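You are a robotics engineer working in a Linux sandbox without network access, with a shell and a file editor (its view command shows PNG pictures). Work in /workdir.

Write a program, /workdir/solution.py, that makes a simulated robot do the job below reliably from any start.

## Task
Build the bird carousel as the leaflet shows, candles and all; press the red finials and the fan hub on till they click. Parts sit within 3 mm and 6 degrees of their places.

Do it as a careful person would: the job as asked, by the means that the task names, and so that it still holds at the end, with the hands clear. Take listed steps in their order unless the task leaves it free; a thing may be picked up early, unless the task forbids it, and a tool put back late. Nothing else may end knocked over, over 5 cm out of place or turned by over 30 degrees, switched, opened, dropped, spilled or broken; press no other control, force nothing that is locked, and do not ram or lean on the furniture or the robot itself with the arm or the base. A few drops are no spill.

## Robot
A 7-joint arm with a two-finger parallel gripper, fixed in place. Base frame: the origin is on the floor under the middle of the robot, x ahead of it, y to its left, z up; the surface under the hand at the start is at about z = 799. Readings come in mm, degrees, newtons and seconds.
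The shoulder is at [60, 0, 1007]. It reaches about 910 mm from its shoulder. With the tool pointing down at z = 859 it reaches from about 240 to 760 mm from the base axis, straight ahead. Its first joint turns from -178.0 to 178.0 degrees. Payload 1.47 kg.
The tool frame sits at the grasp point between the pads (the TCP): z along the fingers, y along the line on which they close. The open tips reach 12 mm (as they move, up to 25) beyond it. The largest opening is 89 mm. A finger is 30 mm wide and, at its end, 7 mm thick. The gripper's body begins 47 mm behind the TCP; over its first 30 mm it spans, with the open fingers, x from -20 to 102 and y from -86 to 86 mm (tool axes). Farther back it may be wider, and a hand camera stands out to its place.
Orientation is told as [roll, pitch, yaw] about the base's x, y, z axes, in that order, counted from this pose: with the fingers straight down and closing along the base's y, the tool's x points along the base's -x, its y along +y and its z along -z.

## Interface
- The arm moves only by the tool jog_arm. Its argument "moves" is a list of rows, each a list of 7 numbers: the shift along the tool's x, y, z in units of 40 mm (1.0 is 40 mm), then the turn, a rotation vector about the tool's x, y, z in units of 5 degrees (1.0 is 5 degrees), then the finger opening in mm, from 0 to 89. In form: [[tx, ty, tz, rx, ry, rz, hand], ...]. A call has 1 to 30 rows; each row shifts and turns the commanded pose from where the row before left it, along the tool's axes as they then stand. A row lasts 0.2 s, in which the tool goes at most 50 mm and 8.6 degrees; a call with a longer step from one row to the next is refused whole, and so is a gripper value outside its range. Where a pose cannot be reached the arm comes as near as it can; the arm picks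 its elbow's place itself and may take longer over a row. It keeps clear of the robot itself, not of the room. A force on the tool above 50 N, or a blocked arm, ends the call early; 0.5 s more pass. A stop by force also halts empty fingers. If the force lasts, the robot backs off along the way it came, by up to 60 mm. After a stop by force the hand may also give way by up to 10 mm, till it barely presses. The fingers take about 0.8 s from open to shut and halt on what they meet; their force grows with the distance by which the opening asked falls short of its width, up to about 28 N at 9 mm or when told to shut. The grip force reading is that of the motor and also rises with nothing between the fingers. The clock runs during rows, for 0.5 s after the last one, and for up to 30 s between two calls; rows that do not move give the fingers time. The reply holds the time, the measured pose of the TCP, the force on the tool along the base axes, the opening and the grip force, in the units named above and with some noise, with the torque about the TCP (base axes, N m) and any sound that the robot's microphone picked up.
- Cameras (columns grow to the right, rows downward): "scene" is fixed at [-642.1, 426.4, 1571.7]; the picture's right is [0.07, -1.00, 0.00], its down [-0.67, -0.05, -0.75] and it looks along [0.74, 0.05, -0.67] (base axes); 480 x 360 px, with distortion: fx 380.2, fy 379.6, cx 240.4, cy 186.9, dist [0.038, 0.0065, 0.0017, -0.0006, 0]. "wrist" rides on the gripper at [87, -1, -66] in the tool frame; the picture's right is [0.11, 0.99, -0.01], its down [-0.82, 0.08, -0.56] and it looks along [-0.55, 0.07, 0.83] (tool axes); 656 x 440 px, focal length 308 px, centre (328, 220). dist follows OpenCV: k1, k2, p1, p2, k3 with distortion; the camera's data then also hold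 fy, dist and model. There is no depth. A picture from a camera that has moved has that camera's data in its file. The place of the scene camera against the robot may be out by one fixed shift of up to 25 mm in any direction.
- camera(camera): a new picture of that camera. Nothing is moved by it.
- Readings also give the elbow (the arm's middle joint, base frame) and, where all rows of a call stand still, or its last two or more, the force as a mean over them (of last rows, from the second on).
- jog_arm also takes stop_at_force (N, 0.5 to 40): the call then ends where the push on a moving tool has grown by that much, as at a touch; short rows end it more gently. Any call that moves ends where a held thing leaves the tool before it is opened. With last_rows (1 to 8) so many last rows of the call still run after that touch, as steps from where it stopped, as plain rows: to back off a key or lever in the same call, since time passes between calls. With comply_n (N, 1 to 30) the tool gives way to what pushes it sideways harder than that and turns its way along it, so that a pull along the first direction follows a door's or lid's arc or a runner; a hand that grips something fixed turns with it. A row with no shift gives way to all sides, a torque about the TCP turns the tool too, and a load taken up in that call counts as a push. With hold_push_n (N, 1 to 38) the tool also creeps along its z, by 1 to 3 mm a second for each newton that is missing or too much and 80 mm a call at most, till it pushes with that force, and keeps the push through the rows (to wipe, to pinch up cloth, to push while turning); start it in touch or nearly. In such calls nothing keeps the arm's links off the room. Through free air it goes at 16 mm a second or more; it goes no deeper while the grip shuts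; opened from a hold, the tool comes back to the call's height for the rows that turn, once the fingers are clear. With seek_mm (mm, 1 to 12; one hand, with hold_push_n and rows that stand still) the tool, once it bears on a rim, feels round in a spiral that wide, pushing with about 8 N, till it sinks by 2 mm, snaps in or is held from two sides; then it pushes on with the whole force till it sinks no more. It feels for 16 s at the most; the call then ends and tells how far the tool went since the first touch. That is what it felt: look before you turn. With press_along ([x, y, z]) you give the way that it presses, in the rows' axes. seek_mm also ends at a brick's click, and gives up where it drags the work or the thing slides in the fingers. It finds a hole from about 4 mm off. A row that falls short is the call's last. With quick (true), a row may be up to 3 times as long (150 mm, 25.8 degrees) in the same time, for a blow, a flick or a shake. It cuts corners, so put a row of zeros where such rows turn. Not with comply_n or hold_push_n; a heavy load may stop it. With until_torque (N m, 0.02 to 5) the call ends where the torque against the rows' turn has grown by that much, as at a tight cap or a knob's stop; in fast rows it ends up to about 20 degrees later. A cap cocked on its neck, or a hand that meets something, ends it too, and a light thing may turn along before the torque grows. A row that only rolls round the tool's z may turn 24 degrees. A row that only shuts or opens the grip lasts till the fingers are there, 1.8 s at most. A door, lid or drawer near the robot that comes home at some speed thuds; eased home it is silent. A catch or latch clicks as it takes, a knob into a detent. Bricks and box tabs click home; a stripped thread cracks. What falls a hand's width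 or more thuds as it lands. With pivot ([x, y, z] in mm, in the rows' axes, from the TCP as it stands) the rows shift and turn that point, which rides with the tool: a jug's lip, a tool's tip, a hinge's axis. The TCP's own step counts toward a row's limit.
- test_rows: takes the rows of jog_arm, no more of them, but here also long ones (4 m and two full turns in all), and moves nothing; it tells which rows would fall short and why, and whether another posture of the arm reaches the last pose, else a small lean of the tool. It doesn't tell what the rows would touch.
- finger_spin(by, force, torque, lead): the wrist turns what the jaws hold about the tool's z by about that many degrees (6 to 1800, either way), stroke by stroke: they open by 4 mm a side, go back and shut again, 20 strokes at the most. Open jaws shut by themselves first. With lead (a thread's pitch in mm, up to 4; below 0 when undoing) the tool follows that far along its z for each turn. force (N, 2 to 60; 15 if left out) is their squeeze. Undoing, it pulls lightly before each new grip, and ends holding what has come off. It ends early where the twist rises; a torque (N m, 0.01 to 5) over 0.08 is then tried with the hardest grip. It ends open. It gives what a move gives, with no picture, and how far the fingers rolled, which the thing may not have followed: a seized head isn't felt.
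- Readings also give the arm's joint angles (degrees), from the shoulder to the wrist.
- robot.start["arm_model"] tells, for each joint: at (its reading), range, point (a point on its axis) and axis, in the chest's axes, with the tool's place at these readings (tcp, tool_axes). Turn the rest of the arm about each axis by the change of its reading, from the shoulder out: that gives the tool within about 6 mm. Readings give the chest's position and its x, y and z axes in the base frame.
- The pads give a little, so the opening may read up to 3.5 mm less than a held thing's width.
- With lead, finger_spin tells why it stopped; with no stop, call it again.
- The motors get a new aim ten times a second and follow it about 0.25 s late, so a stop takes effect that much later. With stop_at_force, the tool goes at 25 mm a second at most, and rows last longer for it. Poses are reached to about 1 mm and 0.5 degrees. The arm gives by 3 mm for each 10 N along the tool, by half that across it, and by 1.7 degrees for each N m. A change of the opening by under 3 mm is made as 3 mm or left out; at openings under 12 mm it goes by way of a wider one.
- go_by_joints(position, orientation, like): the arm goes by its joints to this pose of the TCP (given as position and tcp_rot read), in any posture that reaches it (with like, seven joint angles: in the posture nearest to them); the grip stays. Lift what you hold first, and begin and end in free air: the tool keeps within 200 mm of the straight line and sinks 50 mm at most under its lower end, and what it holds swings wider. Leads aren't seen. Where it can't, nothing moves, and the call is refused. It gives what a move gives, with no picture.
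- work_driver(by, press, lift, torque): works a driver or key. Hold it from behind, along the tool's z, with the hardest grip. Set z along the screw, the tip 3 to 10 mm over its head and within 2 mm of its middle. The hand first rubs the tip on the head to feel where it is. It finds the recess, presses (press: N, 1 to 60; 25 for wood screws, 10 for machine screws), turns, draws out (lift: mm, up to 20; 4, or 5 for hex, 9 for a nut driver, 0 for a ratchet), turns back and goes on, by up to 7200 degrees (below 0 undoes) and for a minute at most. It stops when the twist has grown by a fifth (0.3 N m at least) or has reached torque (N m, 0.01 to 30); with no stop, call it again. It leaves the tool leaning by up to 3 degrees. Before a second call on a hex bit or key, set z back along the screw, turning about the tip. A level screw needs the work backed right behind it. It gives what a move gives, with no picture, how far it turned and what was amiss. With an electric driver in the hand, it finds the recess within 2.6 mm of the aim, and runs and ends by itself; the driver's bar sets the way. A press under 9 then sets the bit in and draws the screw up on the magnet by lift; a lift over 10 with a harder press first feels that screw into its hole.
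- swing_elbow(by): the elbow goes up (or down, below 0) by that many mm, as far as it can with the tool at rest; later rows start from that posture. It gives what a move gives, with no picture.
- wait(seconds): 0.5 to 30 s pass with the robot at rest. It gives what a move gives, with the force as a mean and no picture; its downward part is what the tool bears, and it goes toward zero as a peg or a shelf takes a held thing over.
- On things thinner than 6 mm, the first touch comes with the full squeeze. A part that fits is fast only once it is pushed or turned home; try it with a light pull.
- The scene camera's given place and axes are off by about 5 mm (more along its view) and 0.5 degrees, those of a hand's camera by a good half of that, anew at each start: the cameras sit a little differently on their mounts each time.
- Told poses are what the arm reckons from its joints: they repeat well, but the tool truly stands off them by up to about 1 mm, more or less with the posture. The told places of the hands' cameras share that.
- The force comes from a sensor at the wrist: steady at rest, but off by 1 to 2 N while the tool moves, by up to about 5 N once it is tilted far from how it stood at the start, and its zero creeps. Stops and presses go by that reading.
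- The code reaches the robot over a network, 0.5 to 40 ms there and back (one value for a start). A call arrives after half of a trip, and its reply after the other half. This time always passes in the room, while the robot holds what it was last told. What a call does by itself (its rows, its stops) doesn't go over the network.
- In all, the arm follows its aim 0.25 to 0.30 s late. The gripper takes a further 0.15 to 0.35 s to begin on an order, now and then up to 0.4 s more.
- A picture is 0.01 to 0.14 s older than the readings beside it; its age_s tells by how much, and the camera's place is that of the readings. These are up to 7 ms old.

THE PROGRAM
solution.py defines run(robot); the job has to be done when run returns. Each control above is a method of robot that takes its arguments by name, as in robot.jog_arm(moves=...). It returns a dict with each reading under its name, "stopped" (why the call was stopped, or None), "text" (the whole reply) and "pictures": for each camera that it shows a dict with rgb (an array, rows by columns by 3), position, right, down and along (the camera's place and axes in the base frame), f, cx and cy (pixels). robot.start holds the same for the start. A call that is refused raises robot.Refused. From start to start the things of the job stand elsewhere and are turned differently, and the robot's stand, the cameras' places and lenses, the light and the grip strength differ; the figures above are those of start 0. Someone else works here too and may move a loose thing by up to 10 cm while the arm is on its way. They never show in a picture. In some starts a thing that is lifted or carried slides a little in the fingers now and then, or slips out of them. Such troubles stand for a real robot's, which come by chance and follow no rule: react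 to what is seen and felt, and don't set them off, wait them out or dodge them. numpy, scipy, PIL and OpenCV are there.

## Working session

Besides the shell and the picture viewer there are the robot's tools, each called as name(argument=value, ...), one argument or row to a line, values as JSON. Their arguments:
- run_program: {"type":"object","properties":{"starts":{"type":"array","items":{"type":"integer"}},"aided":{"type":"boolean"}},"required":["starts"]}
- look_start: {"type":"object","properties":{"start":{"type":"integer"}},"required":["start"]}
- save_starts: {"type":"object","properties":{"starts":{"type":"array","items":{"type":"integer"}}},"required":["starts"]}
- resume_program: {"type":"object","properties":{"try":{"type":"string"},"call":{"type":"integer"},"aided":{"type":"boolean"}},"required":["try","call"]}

Start 0 reads:
time: 0.0
position: [336.7, 317.7, 1114.0]
tcp_rot: [0.0, 0.0, 0.0]
ft_force: [0.0, 0.0, 0.0]
torque: [0.0, 0.0, 0.0]
finger_gap: 88.8
finger_force: 0.1
joint angles: [46.6, -10.5, 2.1, 104.0, 0.4, 86.4, -131.4]
elbow: [57.1, 0.2, 1304.9]
chest position: [0.0, -0.1, 1006.9]
chest axes: [[1.0, -0.0004, 0.0], [0.0004, 1.0, 0.0], [0.0, 0.0, 1.0]]
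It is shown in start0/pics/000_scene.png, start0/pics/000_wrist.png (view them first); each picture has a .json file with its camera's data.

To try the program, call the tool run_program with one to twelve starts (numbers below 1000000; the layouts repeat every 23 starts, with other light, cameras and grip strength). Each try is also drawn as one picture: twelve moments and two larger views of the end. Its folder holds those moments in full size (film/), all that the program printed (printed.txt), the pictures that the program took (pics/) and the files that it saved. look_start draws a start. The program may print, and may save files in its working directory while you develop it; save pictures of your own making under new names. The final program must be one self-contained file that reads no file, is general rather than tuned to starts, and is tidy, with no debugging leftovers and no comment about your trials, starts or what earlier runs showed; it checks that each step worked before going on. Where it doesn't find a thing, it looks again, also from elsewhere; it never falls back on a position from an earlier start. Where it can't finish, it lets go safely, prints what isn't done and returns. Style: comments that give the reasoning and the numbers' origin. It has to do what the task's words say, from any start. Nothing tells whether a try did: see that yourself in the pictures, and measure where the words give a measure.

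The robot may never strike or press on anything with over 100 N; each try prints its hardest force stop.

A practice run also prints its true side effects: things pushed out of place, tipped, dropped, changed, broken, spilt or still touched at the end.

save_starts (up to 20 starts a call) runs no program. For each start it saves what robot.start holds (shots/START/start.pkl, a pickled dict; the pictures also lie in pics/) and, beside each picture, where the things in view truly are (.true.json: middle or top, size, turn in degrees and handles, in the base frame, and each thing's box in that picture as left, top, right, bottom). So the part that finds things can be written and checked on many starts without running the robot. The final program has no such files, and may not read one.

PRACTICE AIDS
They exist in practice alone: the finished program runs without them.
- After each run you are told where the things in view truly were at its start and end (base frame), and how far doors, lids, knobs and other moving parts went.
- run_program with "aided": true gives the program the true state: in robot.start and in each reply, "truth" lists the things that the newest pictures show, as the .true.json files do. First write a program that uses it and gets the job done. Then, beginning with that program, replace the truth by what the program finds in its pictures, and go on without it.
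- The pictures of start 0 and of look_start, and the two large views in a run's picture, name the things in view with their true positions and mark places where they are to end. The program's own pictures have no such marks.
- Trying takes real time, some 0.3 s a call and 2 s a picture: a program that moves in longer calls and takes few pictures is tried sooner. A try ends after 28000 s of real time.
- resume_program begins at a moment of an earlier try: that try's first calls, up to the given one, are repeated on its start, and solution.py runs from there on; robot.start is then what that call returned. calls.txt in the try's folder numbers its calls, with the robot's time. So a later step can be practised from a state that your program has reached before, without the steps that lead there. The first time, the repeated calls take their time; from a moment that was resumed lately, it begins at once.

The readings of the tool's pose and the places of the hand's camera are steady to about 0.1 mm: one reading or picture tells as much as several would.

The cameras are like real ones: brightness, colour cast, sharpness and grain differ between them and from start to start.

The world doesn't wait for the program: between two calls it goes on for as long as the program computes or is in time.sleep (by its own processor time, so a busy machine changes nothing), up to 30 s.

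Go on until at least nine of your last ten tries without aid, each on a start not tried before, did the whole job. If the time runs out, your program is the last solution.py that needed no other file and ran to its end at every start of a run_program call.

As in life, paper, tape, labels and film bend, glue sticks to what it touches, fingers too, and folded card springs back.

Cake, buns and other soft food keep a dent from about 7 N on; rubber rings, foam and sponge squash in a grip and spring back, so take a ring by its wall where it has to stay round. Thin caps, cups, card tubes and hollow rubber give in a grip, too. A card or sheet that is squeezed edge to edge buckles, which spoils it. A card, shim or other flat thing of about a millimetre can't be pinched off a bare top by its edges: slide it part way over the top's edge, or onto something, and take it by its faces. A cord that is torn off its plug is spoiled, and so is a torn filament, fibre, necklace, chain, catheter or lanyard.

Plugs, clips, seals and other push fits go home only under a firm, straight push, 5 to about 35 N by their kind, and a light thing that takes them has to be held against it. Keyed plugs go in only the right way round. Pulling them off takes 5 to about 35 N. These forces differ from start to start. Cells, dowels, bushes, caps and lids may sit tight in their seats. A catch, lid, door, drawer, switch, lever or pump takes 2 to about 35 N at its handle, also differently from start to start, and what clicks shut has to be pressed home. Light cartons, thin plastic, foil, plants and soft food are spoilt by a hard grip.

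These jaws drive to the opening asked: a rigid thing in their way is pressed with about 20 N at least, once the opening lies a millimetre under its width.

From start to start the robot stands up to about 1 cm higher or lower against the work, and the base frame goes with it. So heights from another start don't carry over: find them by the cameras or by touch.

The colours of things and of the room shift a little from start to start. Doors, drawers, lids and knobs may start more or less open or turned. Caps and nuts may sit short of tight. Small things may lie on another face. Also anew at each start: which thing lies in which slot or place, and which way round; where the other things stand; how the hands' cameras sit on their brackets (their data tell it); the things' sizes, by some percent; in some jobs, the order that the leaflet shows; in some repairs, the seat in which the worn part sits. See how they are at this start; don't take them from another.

```bash
cd /workdir; ls -laR . | head -50; cat start0/pics/*.json; nproc; free -g; python3 -c "import cv2, scipy, numpy; print(cv2.__version__, scipy.__version__, numpy.__version__)"
```

```text
.:
total 16
drwxr-xr-x  4 agent agent 4096 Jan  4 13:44 .
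drwxr-xr-x 22 root  root  4096 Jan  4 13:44 ..
drwxr-xr-x  2 agent agent 4096 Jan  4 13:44 pics
drwxr-xr-x  3 agent agent 4096 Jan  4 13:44 start0

./pics:
total 8
drwxr-xr-x 2 agent agent 4096 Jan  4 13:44 .
drwxr-xr-x 4 agent agent 4096 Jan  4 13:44 ..

./start0:
total 12
drwxr-xr-x 3 agent agent 4096 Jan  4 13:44 .
drwxr-xr-x 4 agent agent 4096 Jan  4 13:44 ..
drwxr-xr-x 2 agent agent 4096 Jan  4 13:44 pics

./start0/pics:
total 760
drwxr-xr-x 2 agent agent   4096 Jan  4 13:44 .
drwxr-xr-x 3 agent agent   4096 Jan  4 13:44 ..
-rw-r--r-- 1 agent agent    273 Jan  1  1970 000_scene.json
-rw-r--r-- 1 agent agent 316157 Jan  1  1970 000_scene.png
-rw-r--r-- 1 agent agent    196 Jan  1  1970 000_wrist.json
-rw-r--r-- 1 agent agent 438802 Jan  1  1970 000_wrist.png
{"position": [-642.1, 426.4, 1571.7], "right": [0.071, -0.9975, 0.0], "down": [-0.6651, -0.0473, -0.7452], "along": [0.7434, 0.0529, -0.6668], "f": 380.2, "cx": 240.4, "cy": 186.9, "fy": 379.6, "dist": [0.038, 0.0065, 0.0017, -0.0006, 0], "model": "radial", "age_s": 0.038}{"position": [250.2, 318.5, 1180.8], "right": [-0.1082, 0.9941, 0.0097], "down": [0.8256, 0.0844, 0.5579], "along": [0.5537, 0.0684, -0.8299], "f": 308.5, "cx": 328.0, "cy": 220.0, "age_s": 0.043}2
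               total        used        free      shared  buff/cache   available
Mem:               3           0           3           0           0           3
Swap:              0           0           0
4.12.0 1.16.1 2.3.5
```

View /workdir/start0/pics/000_scene.png

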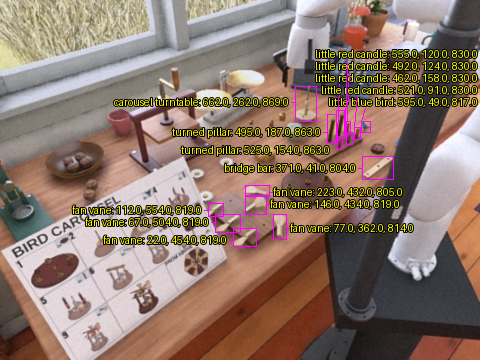

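View /workdir/start0/pics/000_wrist.png

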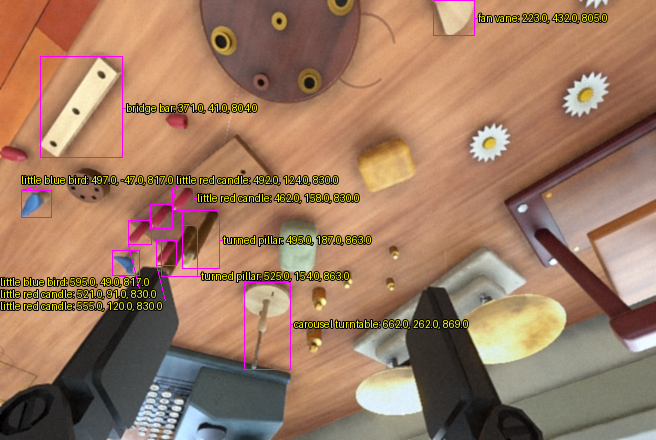

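save_starts(
  starts=[0,1,2,3,4,5,6,7,8,9,10,11,12,13,14,15,16,17,18,19],
)

```text
shots/0: start.pkl, pics/000_scene.true.json, pics/000_wrist.true.json
shots/1: start.pkl, pics/000_scene.true.json, pics/000_wrist.true.json
shots/2: start.pkl, pics/000_scene.true.json, pics/000_wrist.true.json
shots/3: start.pkl, pics/000_scene.true.json, pics/000_wrist.true.json
shots/4: start.pkl, pics/000_scene.true.json, pics/000_wrist.true.json
shots/5: start.pkl, pics/000_scene.true.json, pics/000_wrist.true.json
shots/6: start.pkl, pics/000_scene.true.json, pics/000_wrist.true.json
shots/7: start.pkl, pics/000_scene.true.json, pics/000_wrist.true.json
shots/8: start.pkl, pics/000_scene.true.json, pics/000_wrist.true.json
shots/9: start.pkl, pics/000_scene.true.json, pics/000_wrist.true.json
shots/10: start.pkl, pics/000_scene.true.json, pics/000_wrist.true.json
shots/11: start.pkl, pics/000_scene.true.json, pics/000_wrist.true.json
shots/12: start.pkl, pics/000_scene.true.json, pics/000_wrist.true.json
shots/13: start.pkl, pics/000_scene.true.json, pics/000_wrist.true.json
shots/14: start.pkl, pics/000_scene.true.json, pics/000_wrist.true.json
shots/15: start.pkl, pics/000_scene.true.json, pics/000_wrist.true.json
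shots/16: start.pkl, pics/000_scene.true.json, pics/000_wrist.true.json
shots/17: start.pkl, pics/000_scene.true.json, pics/000_wrist.true.json
shots/18: start.pkl, pics/000_scene.true.json, pics/000_wrist.true.json
shots/19: start.pkl, pics/000_scene.true.json, pics/000_wrist.true.json
```

save_starts(
  starts=[20,21,22],
)

```text
shots/20: start.pkl, pics/000_scene.true.json, pics/000_wrist.true.json
shots/21: start.pkl, pics/000_scene.true.json, pics/000_wrist.true.json
shots/22: start.pkl, pics/000_scene.true.json, pics/000_wrist.true.json
```

```bash
cd /workdir; ls shots/0 shots/0/pics; cat shots/0/pics/*.true.json; python3 -c "
import pickle
d=pickle.load(open('shots/0/start.pkl','rb'))
for k,v in d.items():
    if k=='pictures':
        for c,p in v.items():
            print(c,{a:(b if a!='rgb' else b.shape) for a,b in p.items()})
    else: print(k,':',v)
"; pip list 2>/dev/null; which gcc g++ cc clang
```

```text
shots/0:
pics
start.pkl

shots/0/pics:
000_scene.json
000_scene.png
000_scene.true.json
000_wrist.json
000_wrist.png
000_wrist.true.json
{"time_s": 0.0, "things": [{"name": "carousel turntable", "centre": [662.0, 262.0, 869.0], "size": [78.0, 78.0, 141.0], "yaw": 67.0, "tilt": 0, "foot_top_z": [799.0, 940.0], "box": [295, 86, 316, 121]}, {"name": "little blue bird", "centre": [595.0, 49.0, 817.0], "size": [40.0, 16.0, 36.0], "yaw": 48.0, "tilt": 0, "foot_top_z": [799.0, 835.0], "box": [361, 121, 370, 132]}, {"name": "little blue bird", "centre": [497.0, -47.0, 817.0], "size": [40.0, 16.0, 36.0], "yaw": -32.0, "tilt": 0, "foot_top_z": [799.0, 835.0]}, {"name": "turned pillar", "centre": [495.0, 187.0, 863.0], "size": [15.0, 15.0, 118.0], "yaw": -178.0, "tilt": 0, "foot_top_z": [804.0, 922.0], "box": [327, 114, 336, 143]}, {"name": "turned pillar",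 "centre": [525.0, 154.0, 863.0], "size": [15.0, 15.0, 118.0], "yaw": -35.0, "tilt": 0, "foot_top_z": [804.0, 922.0], "box": [336, 110, 344, 138]}, {"name": "bridge bar", "centre": [371.0, 41.0, 804.0], "size": [147.0, 21.0, 10.0], "yaw": -43.0, "tilt": 0, "foot_top_z": [799.0, 809.0], "box": [362, 156, 393, 179]}, {"name": "fan vane", "centre": [22.0, 454.0, 819.0], "size": [77.0, 33.0, 28.0], "yaw": 138.0, "tilt": 0, "foot_top_z": [805.0, 833.0], "box": [233, 228, 256, 246]}, {"name": "fan vane", "centre": [67.0, 504.0, 819.0], "size": [77.0, 33.0, 28.0], "yaw": 138.0, "tilt": 0, "foot_top_z": [805.0, 833.0], "box": [215, 214, 240, 232]}, {"name": "fan vane", "centre": [112.0, 554.0, 819.0], "size": [77.0, 33.0, 28.0], "yaw": 138.0, "tilt": 0, "foot_top_z": [805.0, 833.0], "box": [208, 203, 223, 216]}, {"name": "fan vane", "centre": [77.0, 362.0, 814.0], "size": [77.0, 33.0, 28.0], "yaw": 0.0, "tilt": 27, "foot_top_z": [792.0, 836.0], "box": [273, 214, 286, 239]}, {"name": "fan vane", "centre": [146.0, 434.0, 819.0], "size": [77.0, 33.0, 28.0], "yaw": -42.0, "tilt": 0, "foot_top_z": [805.0, 833.0], "box": [245, 195, 266, 214]}, {"name": "fan vane", "centre": [223.0, 432.0, 805.0], "size": [77.0, 33.0, 28.0], "yaw": 61.0, "tilt": 37, "foot_top_z": [777.0, 833.0], "box": [245, 185, 269, 196]}, {"name": "little red candle", "centre": [462.0, 158.0, 830.0], "size": [12.0, 12.0, 54.0], "yaw": -119.0, "tilt": 0, "foot_top_z": [803.0, 857.0], "box": [337, 136, 342, 149]}, {"name": "little red candle", "centre": [492.0, 124.0, 830.0], "size": [12.0, 12.0, 54.0], "yaw": 21.0, "tilt": 0, "foot_top_z": [803.0, 857.0], "box": [346, 132, 352, 144]}, {"name": "little red candle", "centre": [521.0, 91.0, 830.0], "size": [12.0, 12.0, 54.0], "yaw": 58.0, "tilt": 0, "foot_top_z": [803.0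, 857.0], "box": [354, 127, 360, 139]}, {"name": "little red candle", "centre": [555.0, 120.0, 830.0], "size": [12.0, 12.0, 54.0], "yaw": 87.0, "tilt": 0, "foot_top_z": [803.0, 857.0], "box": [345, 121, 350, 134]}]}{"time_s": 0.0, "things": [{"name": "carousel turntable", "centre": [662.0, 262.0, 869.0], "size": [78.0, 78.0, 141.0], "yaw": 67.0, "tilt": 0, "foot_top_z": [799.0, 940.0], "box": [244, 282, 290, 369]}, {"name": "little blue bird", "centre": [595.0, 49.0, 817.0], "size": [40.0, 16.0, 36.0], "yaw": 48.0, "tilt": 0, "foot_top_z": [799.0, 835.0], "box": [112, 250, 139, 275]}, {"name": "little blue bird", "centre": [497.0, -47.0, 817.0], "size": [40.0, 16.0, 36.0], "yaw": -32.0, "tilt": 0, "foot_top_z": [799.0, 835.0], "box": [21, 190, 51, 217]}, {"name": "turned pillar", "centre": [495.0, 187.0, 863.0], "size": [15.0, 15.0, 118.0], "yaw": -178.0, "tilt": 0, "foot_top_z": [804.0, 922.0], "box": [182, 210, 219, 268]}, {"name": "turned pillar", "centre": [525.0, 154.0, 863.0], "size": [15.0, 15.0, 118.0], "yaw": -35.0, "tilt": 0, "foot_top_z": [804.0, 922.0], "box": [161, 225, 197, 276]}, {"name": "bridge bar", "centre": [371.0, 41.0, 804.0], "size": [147.0, 21.0, 10.0], "yaw": -43.0, "tilt": 0, "foot_top_z": [799.0, 809.0], "box": [40, 56, 122, 157]}, {"name": "fan vane", "centre": [22.0, 454.0, 819.0], "size": [77.0, 33.0, 28.0], "yaw": 138.0, "tilt": 0, "foot_top_z": [805.0, 833.0]}, {"name": "fan vane", "centre": [67.0, 504.0, 819.0], "size": [77.0, 33.0, 28.0], "yaw": 138.0, "tilt": 0, "foot_top_z": [805.0, 833.0]}, {"name": "fan vane", "centre": [112.0, 554.0, 819.0], "size": [77.0, 33.0, 28.0], "yaw": 138.0, "tilt": 0, "foot_top_z": [805.0, 833.0]}, {"name": "fan vane", "centre": [77.0, 362.0, 814.0], "size": [77.0, 33.0, 28.0], "yaw": 0.0, "tilt": 27, "foot_top_z":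 [792.0, 836.0]}, {"name": "fan vane", "centre": [146.0, 434.0, 819.0], "size": [77.0, 33.0, 28.0], "yaw": -42.0, "tilt": 0, "foot_top_z": [805.0, 833.0]}, {"name": "fan vane", "centre": [223.0, 432.0, 805.0], "size": [77.0, 33.0, 28.0], "yaw": 61.0, "tilt": 37, "foot_top_z": [777.0, 833.0], "box": [433, 0, 474, 35]}, {"name": "little red candle", "centre": [462.0, 158.0, 830.0], "size": [12.0, 12.0, 54.0], "yaw": -119.0, "tilt": 0, "foot_top_z": [803.0, 857.0], "box": [172, 187, 193, 210]}, {"name": "little red candle", "centre": [492.0, 124.0, 830.0], "size": [12.0, 12.0, 54.0], "yaw": 21.0, "tilt": 0, "foot_top_z": [803.0, 857.0], "box": [150, 204, 172, 228]}, {"name": "little red candle", "centre": [521.0, 91.0, 830.0], "size": [12.0, 12.0, 54.0], "yaw": 58.0, "tilt": 0, "foot_top_z": [803.0, 857.0], "box": [128, 220, 151, 244]}, {"name": "little red candle", "centre": [555.0, 120.0, 830.0], "size": [12.0, 12.0, 54.0], "yaw": 87.0, "tilt": 0, "foot_top_z": [803.0, 857.0], "box": [156, 240, 176, 265]}]}stopped : None
text : time: 0.0
position: [336.7, 317.7, 1114.0]
tcp_rot: [0.0, 0.0, 0.0]
ft_force: [0.0, 0.0, 0.0]
torque: [0.0, 0.0, 0.0]
finger_gap: 88.8
finger_force: 0.1
joint angles: [46.6, -10.5, 2.1, 104.0, 0.4, 86.4, -131.4]
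elbow: [57.1, 0.2, 1304.9]
chest position: [0.0, -0.1, 1006.9]
chest axes: [[1.0, -0.0004, 0.0], [0.0004, 1.0, 0.0], [0.0, 0.0, 1.0]]
time : 0.0
position : [336.7, 317.7, 1114.0]
tcp_rot : [0.0, 0.0, 0.0]
ft_force : [0.0, 0.0, 0.0]
torque : [0.0, 0.0, 0.0]
finger_gap : 88.8
finger_force : 0.1
joint angles : [46.6, -10.5, 2.1, 104.0, 0.4, 86.4, -131.4]
elbow : [57.1, 0.2, 1304.9]
chest position : [0.0, -0.1, 1006.9]
chest axes : [[1.0, -0.0004, 0.0], [0.0004, 1.0, 0.0], [0.0, 0.0, 1.0]]
scene {'position': array([-642.1,  426.4, 1571.7]), 'right': array([ 0.071 , -0.9975,  0.    ]), 'down': array([-0.6651, -0.0473, -0.7452]), 'along': array([ 0.7434,  0.0529, -0.6668]), 'f': 380.2, 'cx': 240.4, 'cy': 186.9, 'fy': 379.6, 'dist': array([ 0.038 ,  0.0065,  0.0017, -0.0006,  0.    ]), 'model': 'radial', 'age_s': 0.038, 'rgb': (360, 480, 3)}
wrist {'position': array([ 250.2,  318.5, 1180.8]), 'right': array([-0.1082,  0.9941,  0.0097]), 'down': array([0.8256, 0.0844, 0.5579]), 'along': array([ 0.5537,  0.0684, -0.8299]), 'f': 308.5, 'cx': 328.0, 'cy': 220.0, 'age_s': 0.043, 'rgb': (440, 656, 3)}
arm_model : {'at': [46.56, -10.48, 2.12, 104.03, 0.38, 86.39, -131.38], 'range': [[-175.0, 175.0], [-116.0, 118.0], [-175.0, 175.0], [-3.0, 181.0], [-175.0, 175.0], [-95.0, 178.0], [-175.0, 175.0]], 'point': [[60.0, 0.0, 0.0], [60.0, 0.0, 0.0], [23.4, -38.7, 288.1], [57.4, 0.1, 297.7], [286.2, 260.5, 353.8], [286.2, 260.5, 353.8], [336.5, 317.6, 256.8]], 'axis': [[0.0, 0.0, 1.0], [-0.7261, 0.6876, 0.0], [-0.125, -0.132, 0.9833], [-0.7506, 0.6608, -0.0067], [0.6598, 0.7489, -0.062], [-0.7503, 0.6611, -0.0002], [0.0007, 0.0005, -1.0]], 'slides': [False, False, False, False, False, False, False], 'tcp': [336.6, 317.7, 107.0], 'tool_axes': [[-1.0, 0.0001, -0.0007], [0.0001, 1.0, 0.0005], [0.0007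, 0.0005, -1.0]]}which: no gcc in (/usr/local/sbin:/usr/local/bin:/usr/sbin:/usr/bin:/sbin:/bin)
which: no g++ in (/usr/local/sbin:/usr/local/bin:/usr/sbin:/usr/bin:/sbin:/bin)
which: no cc in (/usr/local/sbin:/usr/local/bin:/usr/sbin:/usr/bin:/sbin:/bin)
which: no clang in (/usr/local/sbin:/usr/local/bin:/usr/sbin:/usr/bin:/sbin:/bin)
```

```bash
cd /workdir; mkdir -p tmp; python3 -c "
import cv2,numpy as np
im=cv2.imread('shots/0/pics/000_scene.png')
cv2.imwrite('tmp/a.png',cv2.resize(im,None,fx=3,fy=3,interpolation=cv2.INTER_CUBIC))
for k in range(2):
    ims=[cv2.imread(f'shots/{i%23}/pics/000_scene.png') for i in range(k*12,k*12+12)]
    cv2.imwrite(f'tmp/m{k}.png',np.vstack([np.hstack(ims[r*4:r*4+4]) for r in range(3)]))
"
```

```text
(no output)
```

View /workdir/tmp/a.png

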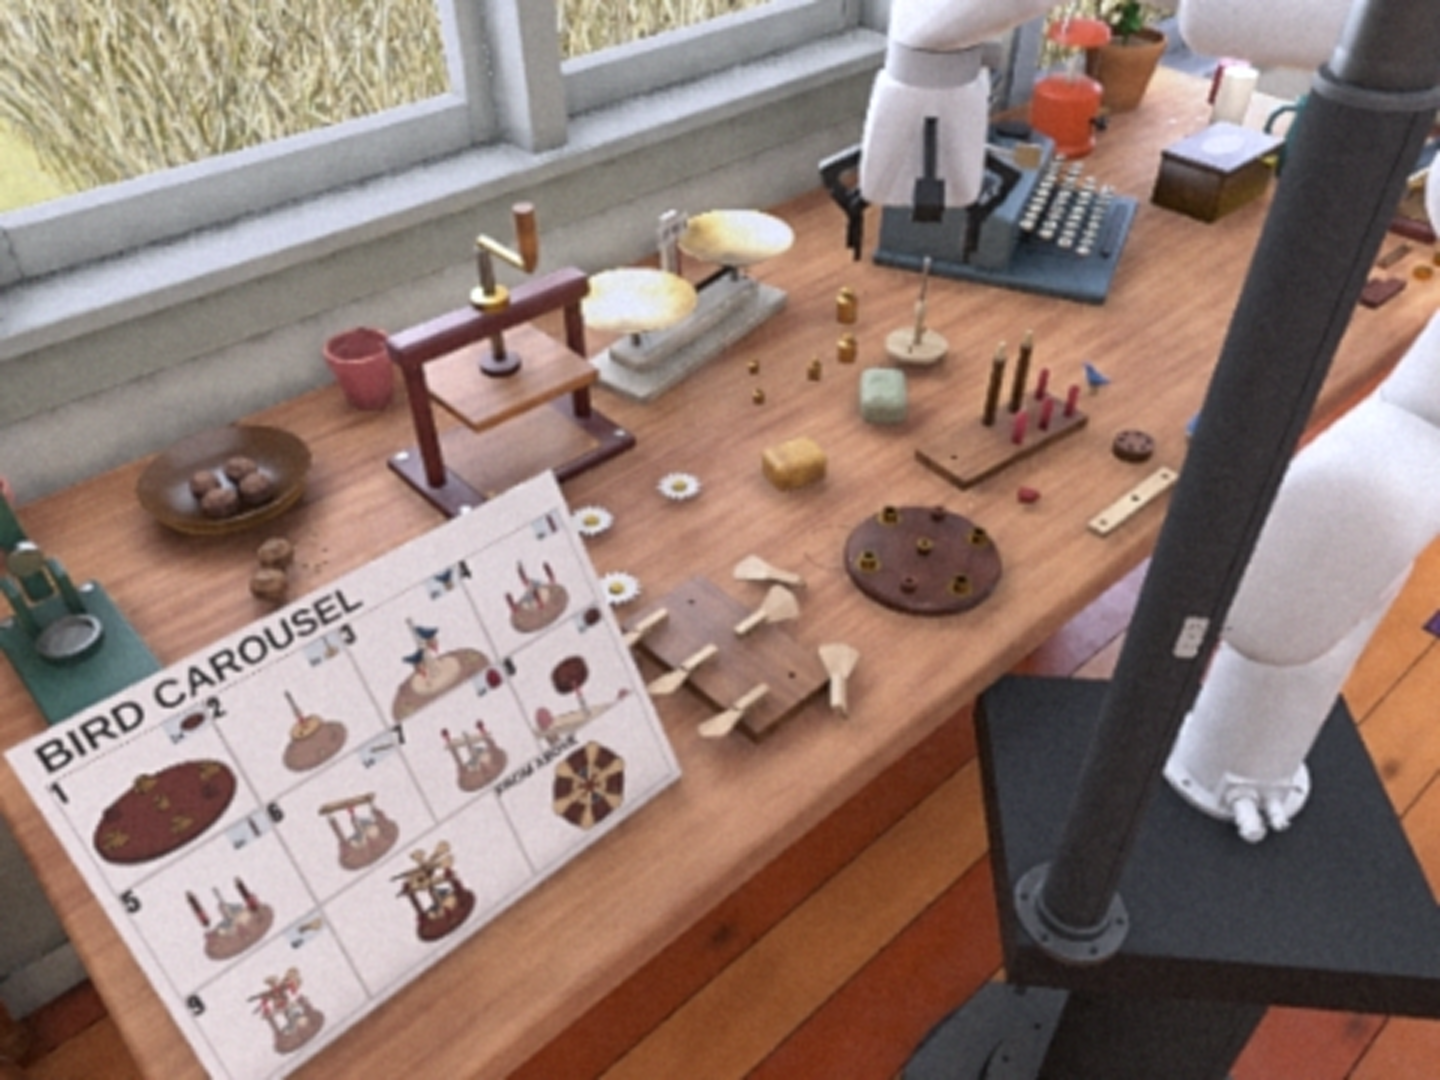

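View /workdir/tmp/m0.png

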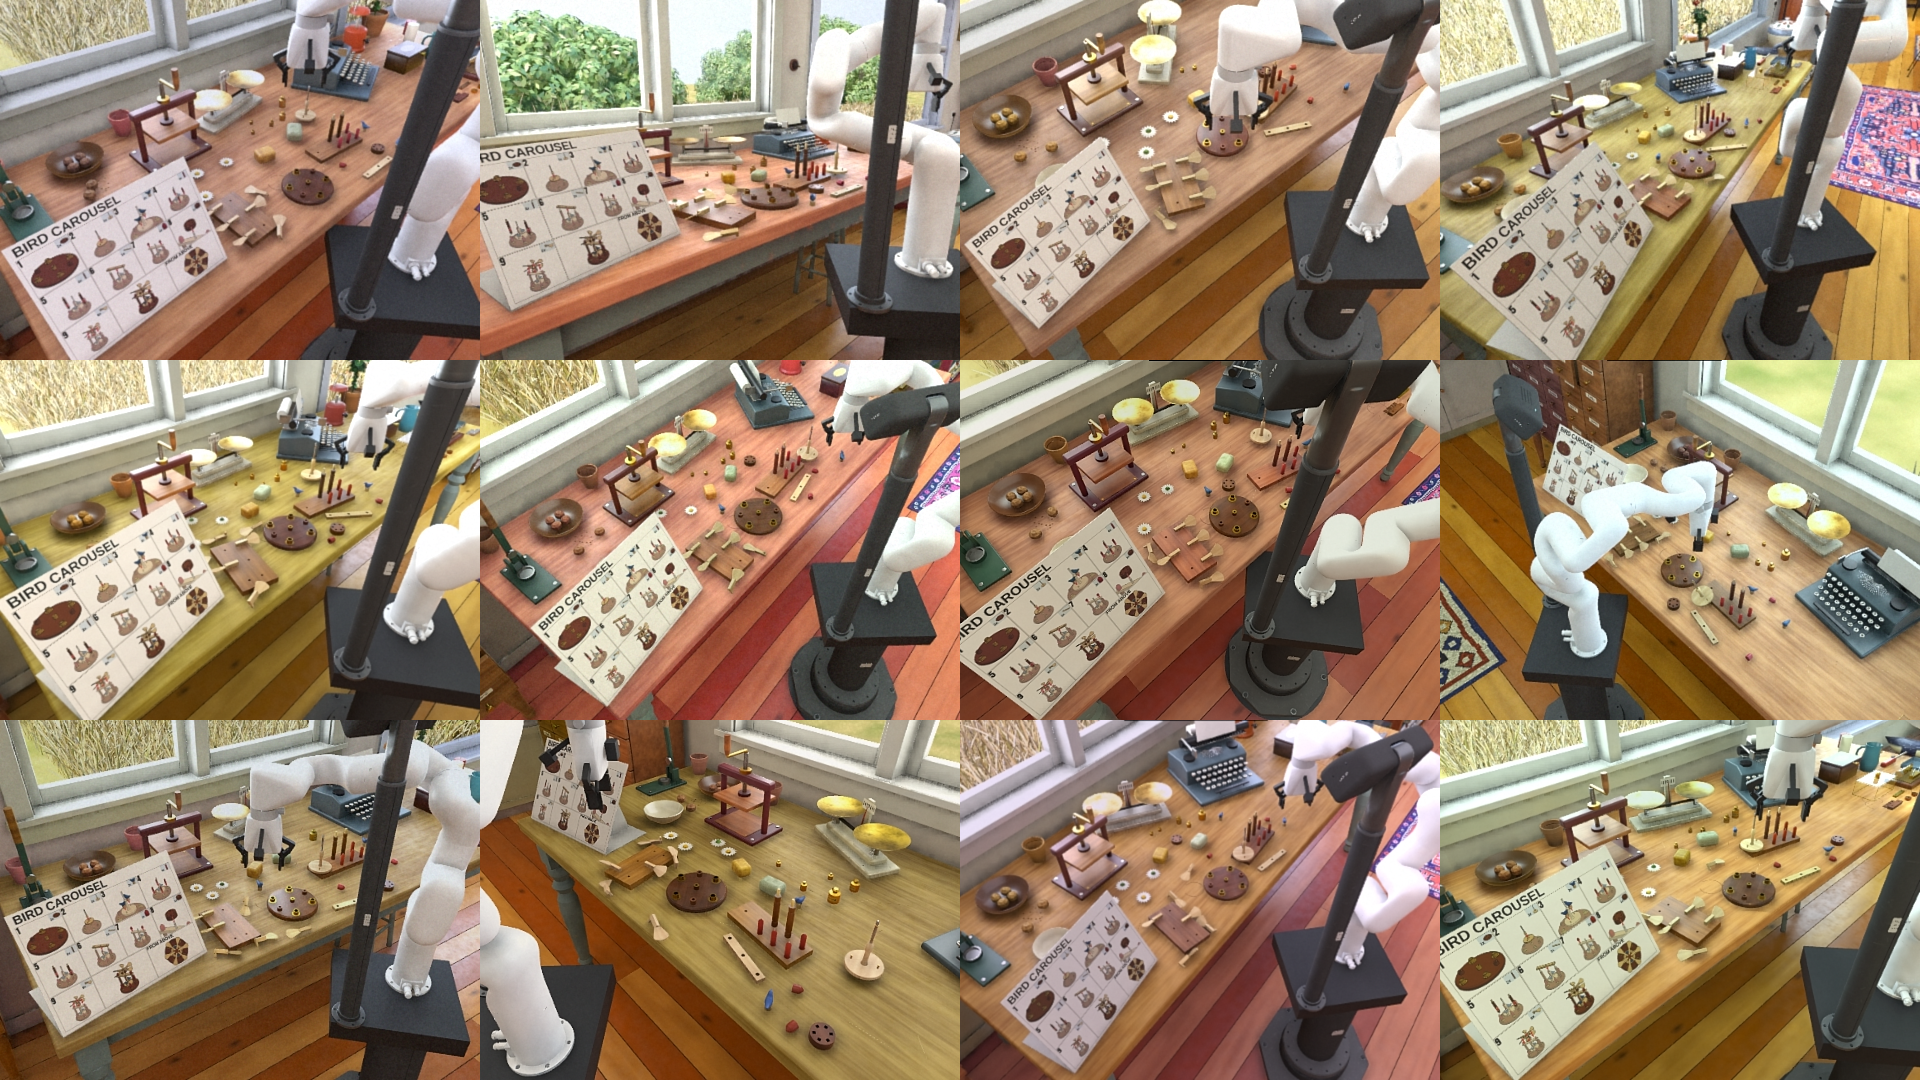

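View /workdir/tmp/m1.png

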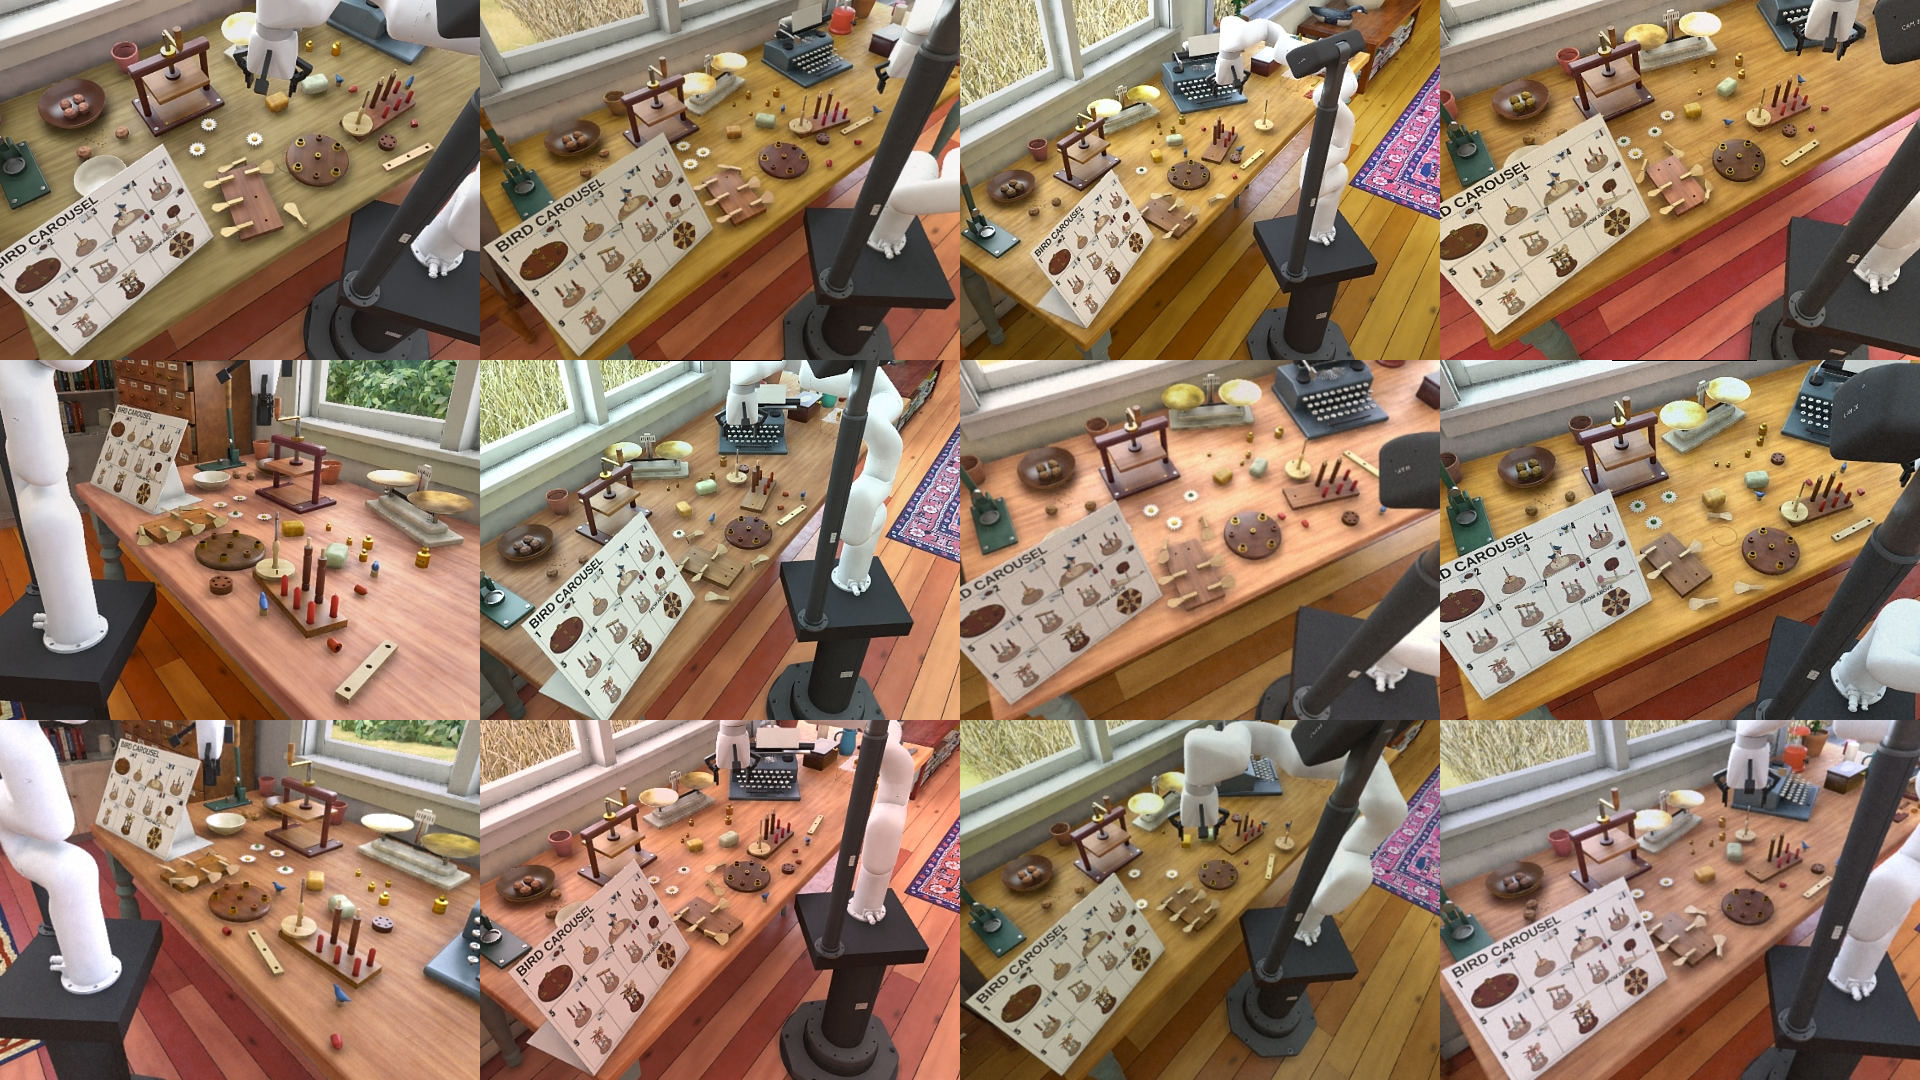

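```bash
cd /workdir; cat > tmp/tab.py <<'E'
import json,pickle,numpy as np
for s in range(23):
    d=pickle.load(open(f'shots/{s}/start.pkl','rb'))
    th={}
    for c in ('scene','wrist'):
        for t in json.load(open(f'shots/{s}/pics/000_{c}.true.json'))['things']:
            th[(t['name'],tuple(t['centre']))]=t
    w=d['pictures']['wrist']
    print('==',s,d['position'],d['tcp_rot'],d['joint angles'],d['chest position'],'f',w['f'],w['rgb'].shape, [k for k in w if k not in('position','right','down','along','f','cx','cy','rgb','age_s')])
    seen=set()
    for k,t in th.items():
        if s<3 or (t['name'] not in seen and s<8):
            print('  ',t['name'],t['centre'],t['size'],t['yaw'],t['tilt'],t['foot_top_z'])
        seen.add(t['name'])
E
python3 tmp/tab.py
```

```text
== 0 [336.7, 317.7, 1114.0] [0.0, 0.0, 0.0] [46.6, -10.5, 2.1, 104.0, 0.4, 86.4, -131.4] [0.0, -0.1, 1006.9] f 308.5 (440, 656, 3) []
   carousel turntable [662.0, 262.0, 869.0] [78.0, 78.0, 141.0] 67.0 0 [799.0, 940.0]
   little blue bird [595.0, 49.0, 817.0] [40.0, 16.0, 36.0] 48.0 0 [799.0, 835.0]
   little blue bird [497.0, -47.0, 817.0] [40.0, 16.0, 36.0] -32.0 0 [799.0, 835.0]
   turned pillar [495.0, 187.0, 863.0] [15.0, 15.0, 118.0] -178.0 0 [804.0, 922.0]
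   turned pillar [525.0, 154.0, 863.0] [15.0, 15.0, 118.0] -35.0 0 [804.0, 922.0]
   bridge bar [371.0, 41.0, 804.0] [147.0, 21.0, 10.0] -43.0 0 [799.0, 809.0]
   fan vane [22.0, 454.0, 819.0] [77.0, 33.0, 28.0] 138.0 0 [805.0, 833.0]
   fan vane [67.0, 504.0, 819.0] [77.0, 33.0, 28.0] 138.0 0 [805.0, 833.0]
   fan vane [112.0, 554.0, 819.0] [77.0, 33.0, 28.0] 138.0 0 [805.0, 833.0]
   fan vane [77.0, 362.0, 814.0] [77.0, 33.0, 28.0] 0.0 27 [792.0, 836.0]
   fan vane [146.0, 434.0, 819.0] [77.0, 33.0, 28.0] -42.0 0 [805.0, 833.0]
   fan vane [223.0, 432.0, 805.0] [77.0, 33.0, 28.0] 61.0 37 [777.0, 833.0]
   little red candle [462.0, 158.0, 830.0] [12.0, 12.0, 54.0] -119.0 0 [803.0, 857.0]
   little red candle [492.0, 124.0, 830.0] [12.0, 12.0, 54.0] 21.0 0 [803.0, 857.0]
   little red candle [521.0, 91.0, 830.0] [12.0, 12.0, 54.0] 58.0 0 [803.0, 857.0]
   little red candle [555.0, 120.0, 830.0] [12.0, 12.0, 54.0] 87.0 0 [803.0, 857.0]
== 1 [364.2, -61.6, 1098.1] [0.0, -0.1, 0.1] [-110.1, -73.4, 41.0, 118.8, 46.6, 119.7, 111.4] [-0.0, 0.1, 1007.1] f 301.7 (440, 656, 3) []
   carousel turntable [671.0, 99.0, 889.0] [91.0, 91.0, 163.0] 132.0 0 [807.0, 971.0]
   little blue bird [293.0, 238.0, 828.0] [47.0, 18.0, 42.0] 157.0 0 [807.0, 849.0]
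   little blue bird [620.0, 288.0, 828.0] [47.0, 18.0, 42.0] 114.0 0 [807.0, 849.0]
   turned pillar [548.0, 263.0, 881.0] [17.0, 17.0, 137.0] -9.0 0 [813.0, 950.0]
   turned pillar [589.0, 230.0, 881.0] [17.0, 17.0, 137.0] 151.0 0 [813.0, 950.0]
   bridge bar [438.0, 103.0, 813.0] [171.0, 24.0, 12.0] -43.0 0 [807.0, 819.0]
   fan vane [30.0, 494.0, 814.0] [89.0, 38.0, 33.0] 96.0 37 [781.0, 847.0]
   fan vane [120.0, 564.0, 830.0] [89.0, 38.0, 33.0] 149.0 0 [814.0, 847.0]
   fan vane [160.0, 631.0, 830.0] [89.0, 38.0, 33.0] 149.0 0 [814.0, 847.0]
   fan vane [403.0, 482.0, 819.0] [89.0, 38.0, 33.0] 121.0 79 [791.0, 847.0]
   fan vane [226.0, 502.0, 830.0] [89.0, 38.0, 33.0] -31.0 0 [814.0, 847.0]
   fan vane [265.0, 569.0, 830.0] [89.0, 38.0, 33.0] -31.0 0 [814.0, 847.0]
   little red candle [516.0, 223.0, 843.0] [14.0, 14.0, 63.0] 126.0 0 [812.0, 874.0]
   little red candle [556.0, 190.0, 843.0] [14.0, 14.0, 63.0] 75.0 0 [812.0, 874.0]
   little red candle [596.0, 157.0, 843.0] [14.0, 14.0, 63.0] 47.0 0 [812.0, 874.0]
   little red candle [629.0, 197.0, 843.0] [14.0, 14.0, 63.0] 16.0 0 [812.0, 874.0]
== 2 [61.8, 410.4, 1148.3] [0.0, 0.0, 0.2] [89.0, -11.1, 0.6, 99.0, 0.1, 92.1, -90.5] [-0.1, 0.2, 1007.1] f 325.6 (440, 656, 3) []
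   carousel turntable [433.0, 293.0, 878.0] [81.0, 81.0, 146.0] 84.0 0 [805.0, 951.0]
   little blue bird [535.0, -19.0, 819.0] [42.0, 16.0, 38.0] 148.0 0 [800.0, 838.0]
   little blue bird [708.0, 286.0, 819.0] [42.0, 16.0, 38.0] 33.0 0 [800.0, 838.0]
   turned pillar [512.0, 259.0, 866.0] [16.0, 16.0, 123.0] -30.0 0 [805.0, 928.0]
   turned pillar [548.0, 230.0, 866.0] [16.0, 16.0, 123.0] 67.0 0 [805.0, 928.0]
   bridge bar [362.0, 197.0, 805.0] [153.0, 21.0, 11.0] -76.0 0 [800.0, 811.0]
   fan vane [24.0, 579.0, 810.0] [80.0, 34.0, 29.0] -137.0 130 [788.0, 833.0]
   fan vane [129.0, 599.0, 820.0] [80.0, 34.0, 29.0] 107.0 0 [806.0, 835.0]
   fan vane [196.0, 619.0, 820.0] [80.0, 34.0, 29.0] 107.0 0 [806.0, 835.0]
   fan vane [93.0, 473.0, 820.0] [80.0, 34.0, 29.0] -73.0 0 [806.0, 835.0]
   fan vane [160.0, 493.0, 820.0] [80.0, 34.0, 29.0] -73.0 0 [806.0, 835.0]
   fan vane [227.0, 513.0, 820.0] [80.0, 34.0, 29.0] -73.0 0 [806.0, 835.0]
   little red candle [482.0, 223.0, 832.0] [13.0, 13.0, 56.0] -173.0 0 [804.0, 860.0]
   little red candle [518.0, 194.0, 832.0] [13.0, 13.0, 56.0] -99.0 0 [804.0, 860.0]
   little red candle [555.0, 165.0, 832.0] [13.0, 13.0, 56.0] 167.0 0 [804.0, 860.0]
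   little red candle [584.0, 201.0, 832.0] [13.0, 13.0, 56.0] 60.0 0 [804.0, 860.0]
== 3 [423.7, -101.4, 1136.5] [0.0, 0.0, 0.0] [-36.8, -18.9, 16.7, 107.2, 5.3, 90.9, 159.2] [-0.3, 0.0, 1006.9] f 273.9 (440, 656, 3) []
   carousel turntable [521.0, 258.0, 894.0] [90.0, 90.0, 163.0] 28.0 0 [812.0, 975.0]
   little blue bird [391.0, 440.0, 828.0] [47.0, 18.0, 42.0] 158.0 0 [807.0, 849.0]
   turned pillar [601.0, 207.0, 881.0] [17.0, 17.0, 137.0] 98.0 0 [812.0, 949.0]
   bridge bar [424.0, 148.0, 813.0] [170.0, 24.0, 12.0] -92.0 0 [807.0, 819.0]
   fan vane [229.0, 264.0, 814.0] [89.0, 38.0, 33.0] -64.0 37 [781.0, 846.0]
   little red candle [563.0, 173.0, 842.0] [14.0, 14.0, 62.0] 108.0 0 [811.0, 874.0]
== 4 [391.2, 154.0, 1052.0] [0.1, 0.2, -0.1] [73.3, -29.7, -38.1, 124.0, -17.8, 80.7, -137.9] [0.0, -0.1, 1007.0] f 323.5 (440, 656, 3) []
   carousel turntable [742.0, 261.0, 890.0] [90.0, 90.0, 162.0] -107.0 0 [809.0, 971.0]
   little blue bird [668.0, 39.0, 830.0] [47.0, 18.0, 42.0] 119.0 0 [809.0, 851.0]
   turned pillar [562.0, 233.0, 882.0] [17.0, 17.0, 136.0] -73.0 0 [814.0, 951.0]
   bridge bar [469.0, 131.0, 815.0] [170.0, 24.0, 12.0] -76.0 0 [809.0, 821.0]
   fan vane [22.0, 423.0, 825.0] [89.0, 38.0, 33.0] -22.0 28 [801.0, 850.0]
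   little red candle [524.0, 198.0, 844.0] [14.0, 14.0, 62.0] 122.0 0 [813.0, 875.0]
== 5 [367.0, 136.4, 1134.9] [0.0, 0.0, 0.0] [70.1, -32.2, -31.2, 113.3, -16.1, 94.8, -138.4] [0.1, -0.2, 1007.0] f 331.0 (440, 656, 3) []
   carousel turntable [699.0, 160.0, 877.0] [91.0, 91.0, 164.0] 146.0 0 [795.0, 958.0]
   little blue bird [378.0, 539.0, 816.0] [47.0, 18.0, 42.0] -150.0 0 [795.0, 837.0]
   turned pillar [583.0, 313.0, 869.0] [17.0, 17.0, 138.0] 79.0 0 [800.0, 938.0]
   bridge bar [503.0, 214.0, 801.0] [171.0, 24.0, 12.0] -30.0 0 [795.0, 807.0]
   fan vane [48.0, 503.0, 812.0] [89.0, 38.0, 33.0] -25.0 24 [788.0, 836.0]
   little red candle [550.0, 272.0, 831.0] [14.0, 14.0, 63.0] 110.0 0 [799.0, 862.0]
== 6 [386.3, 64.8, 1057.5] [0.1, 0.0, -0.1] [78.3, -47.7, -44.9, 126.6, -31.4, 91.0, -136.1] [-0.2, -0.1, 1007.2] f 291.3 (440, 656, 3) []
   carousel turntable [646.0, 202.0, 875.0] [84.0, 84.0, 151.0] -6.0 0 [799.0, 950.0]
   little blue bird [336.0, 375.0, 819.0] [43.0, 17.0, 39.0] -134.0 0 [800.0, 838.0]
   turned pillar [495.0, 146.0, 868.0] [16.0, 16.0, 127.0] 147.0 0 [805.0, 931.0]
   bridge bar [363.0, 59.0, 805.0] [158.0, 22.0, 11.0] -45.0 0 [800.0, 810.0]
   fan vane [-4.0, 327.0, 806.0] [82.0, 35.0, 30.0] -56.0 37 [775.0, 836.0]
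   little red candle [457.0, 117.0, 832.0] [13.0, 13.0, 58.0] 53.0 0 [803.0, 861.0]
== 7 [412.8, 209.6, 1074.8] [0.0, 0.1, 0.0] [66.1, -15.8, -30.5, 113.0, -8.0, 80.8, -142.1] [-0.0, -0.0, 1007.2] f 262.5 (440, 656, 3) []
   carousel turntable [424.0, 158.0, 873.0] [78.0, 78.0, 141.0] -133.0 22 [791.0, 955.0]
   little blue bird [615.0, 214.0, 825.0] [40.0, 16.0, 36.0] 180.0 0 [807.0, 844.0]
   turned pillar [541.0, 168.0, 871.0] [15.0, 15.0, 119.0] 95.0 0 [812.0, 931.0]
   bridge bar [451.0, 47.0, 812.0] [147.0, 21.0, 10.0] 124.0 0 [807.0, 818.0]
   fan vane [90.0, 318.0, 813.0] [77.0, 33.0, 28.0] 119.0 37 [785.0, 842.0]
   little red candle [509.0, 137.0, 838.0] [12.0, 12.0, 54.0] -130.0 0 [811.0, 865.0]
   red finial [687.0, 179.0, 816.0] [18.0, 18.0, 21.0] -45.0 90 [807.0, 825.0]
== 8 [131.7, 440.3, 1053.9] [0.0, 0.0, 0.2] [79.5, -6.5, 1.2, 109.8, 0.1, 76.7, -99.5] [-0.0, 0.0, 1006.9] f 310.7 (440, 656, 3) []
== 9 [161.5, 389.6, 1113.3] [-0.1, 0.0, 0.0] [74.7, -14.0, 0.6, 107.5, 0.2, 86.5, -104.8] [0.1, 0.2, 1007.1] f 325.0 (440, 656, 3) []
== 10 [471.6, 92.3, 1053.3] [-0.2, -0.1, 0.4] [92.1, -32.2, -62.2, 113.2, -28.6, 84.1, -143.1] [0.0, 0.0, 1007.1] f 298.4 (440, 656, 3) []
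== 11 [198.8, 325.3, 1123.4] [0.0, 0.0, 0.0] [66.7, -22.9, 0.2, 113.7, 0.1, 89.2, -113.1] [0.1, -0.0, 1006.9] f 263.8 (440, 656, 3) []
== 12 [176.3, 490.2, 1082.7] [0.0, 0.0, 0.0] [76.5, 5.1, 0.2, 91.9, 0.0, 83.0, -103.3] [0.2, -0.0, 1007.1] f 297.2 (440, 656, 3) []
== 13 [389.5, -40.9, 1046.1] [0.0, 0.0, -0.1] [64.8, -52.1, -47.3, 128.0, -35.4, 92.5, -150.5] [-0.2, -0.0, 1006.9] f 265.0 (440, 656, 3) []
== 14 [477.2, 240.0, 1140.0] [0.0, 0.0, 0.1] [22.0, 2.5, 8.2, 85.5, -0.4, 91.9, -149.9] [-0.0, -0.1, 1007.0] f 305.8 (440, 656, 3) []
== 15 [408.7, 245.1, 1134.1] [0.0, 0.0, 0.0] [37.3, -8.8, -2.0, 99.0, -0.3, 89.8, -144.7] [0.0, -0.0, 1007.1] f 286.3 (440, 656, 3) []
== 16 [431.5, 299.7, 1144.3] [-0.1, 0.0, -0.2] [34.7, 2.1, 4.3, 85.3, -0.2, 92.7, -140.8] [-0.0, -0.1, 1007.1] f 310.6 (440, 656, 3) []
== 17 [386.7, 340.9, 1120.8] [0.0, 0.0, -0.1] [45.9, -0.2, 0.3, 91.8, 0.0, 88.3, -133.8] [-0.1, -0.0, 1007.1] f 311.2 (440, 656, 3) []
== 18 [390.4, -36.2, 1101.5] [0.0, 0.0, 0.0] [67.9, -49.5, -44.2, 118.5, -32.6, 99.7, -150.6] [0.0, -0.1, 1007.0] f 273.1 (440, 656, 3) []
== 19 [448.7, -23.5, 1037.9] [-0.1, -0.1, 0.0] [78.5, -46.7, -58.2, 120.1, -38.3, 89.3, -148.8] [0.0, -0.1, 1007.0] f 313.5 (440, 656, 3) []
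== 20 [293.9, 397.2, 1084.6] [0.1, 0.0, 0.0] [58.7, -3.5, 0.7, 101.6, 0.1, 81.8, -120.5] [0.1, -0.1, 1006.9] f 287.7 (440, 656, 3) []
== 21 [283.1, 433.5, 1131.0] [0.0, 0.0, -0.1] [61.6, 3.4, 1.3, 86.0, -0.1, 90.6, -117.1] [0.1, 0.1, 1006.8] f 262.3 (440, 656, 3) []
== 22 [160.3, 393.1, 1136.4] [0.0, 0.1, -0.1] [75.6, -12.5, 0.0, 102.3, 0.1, 90.3, -104.3] [-0.0, 0.0, 1006.9] f 304.5 (440, 656, 3) []
```

look_start(
  start=9,
)

```text
time: 0.0
position: [161.5, 389.6, 1113.3]
tcp_rot: [-0.1, 0.0, 0.0]
ft_force: [0.0, 0.0, 0.0]
torque: [0.0, 0.0, 0.0]
finger_gap: 88.7
finger_force: 0.0
joint angles: [74.7, -14.0, 0.6, 107.5, 0.2, 86.5, -104.8]
elbow: [54.1, -18.9, 1304.2]
chest position: [0.1, 0.2, 1007.1]
chest axes: [[1.0, 0.0, 0.0], [0.0, 1.0, 0.0], [0.0, 0.0, 1.0]]
pictures: runs/003_start9/pics/000_scene.png, runs/003_start9/pics/000_wrist.png
```

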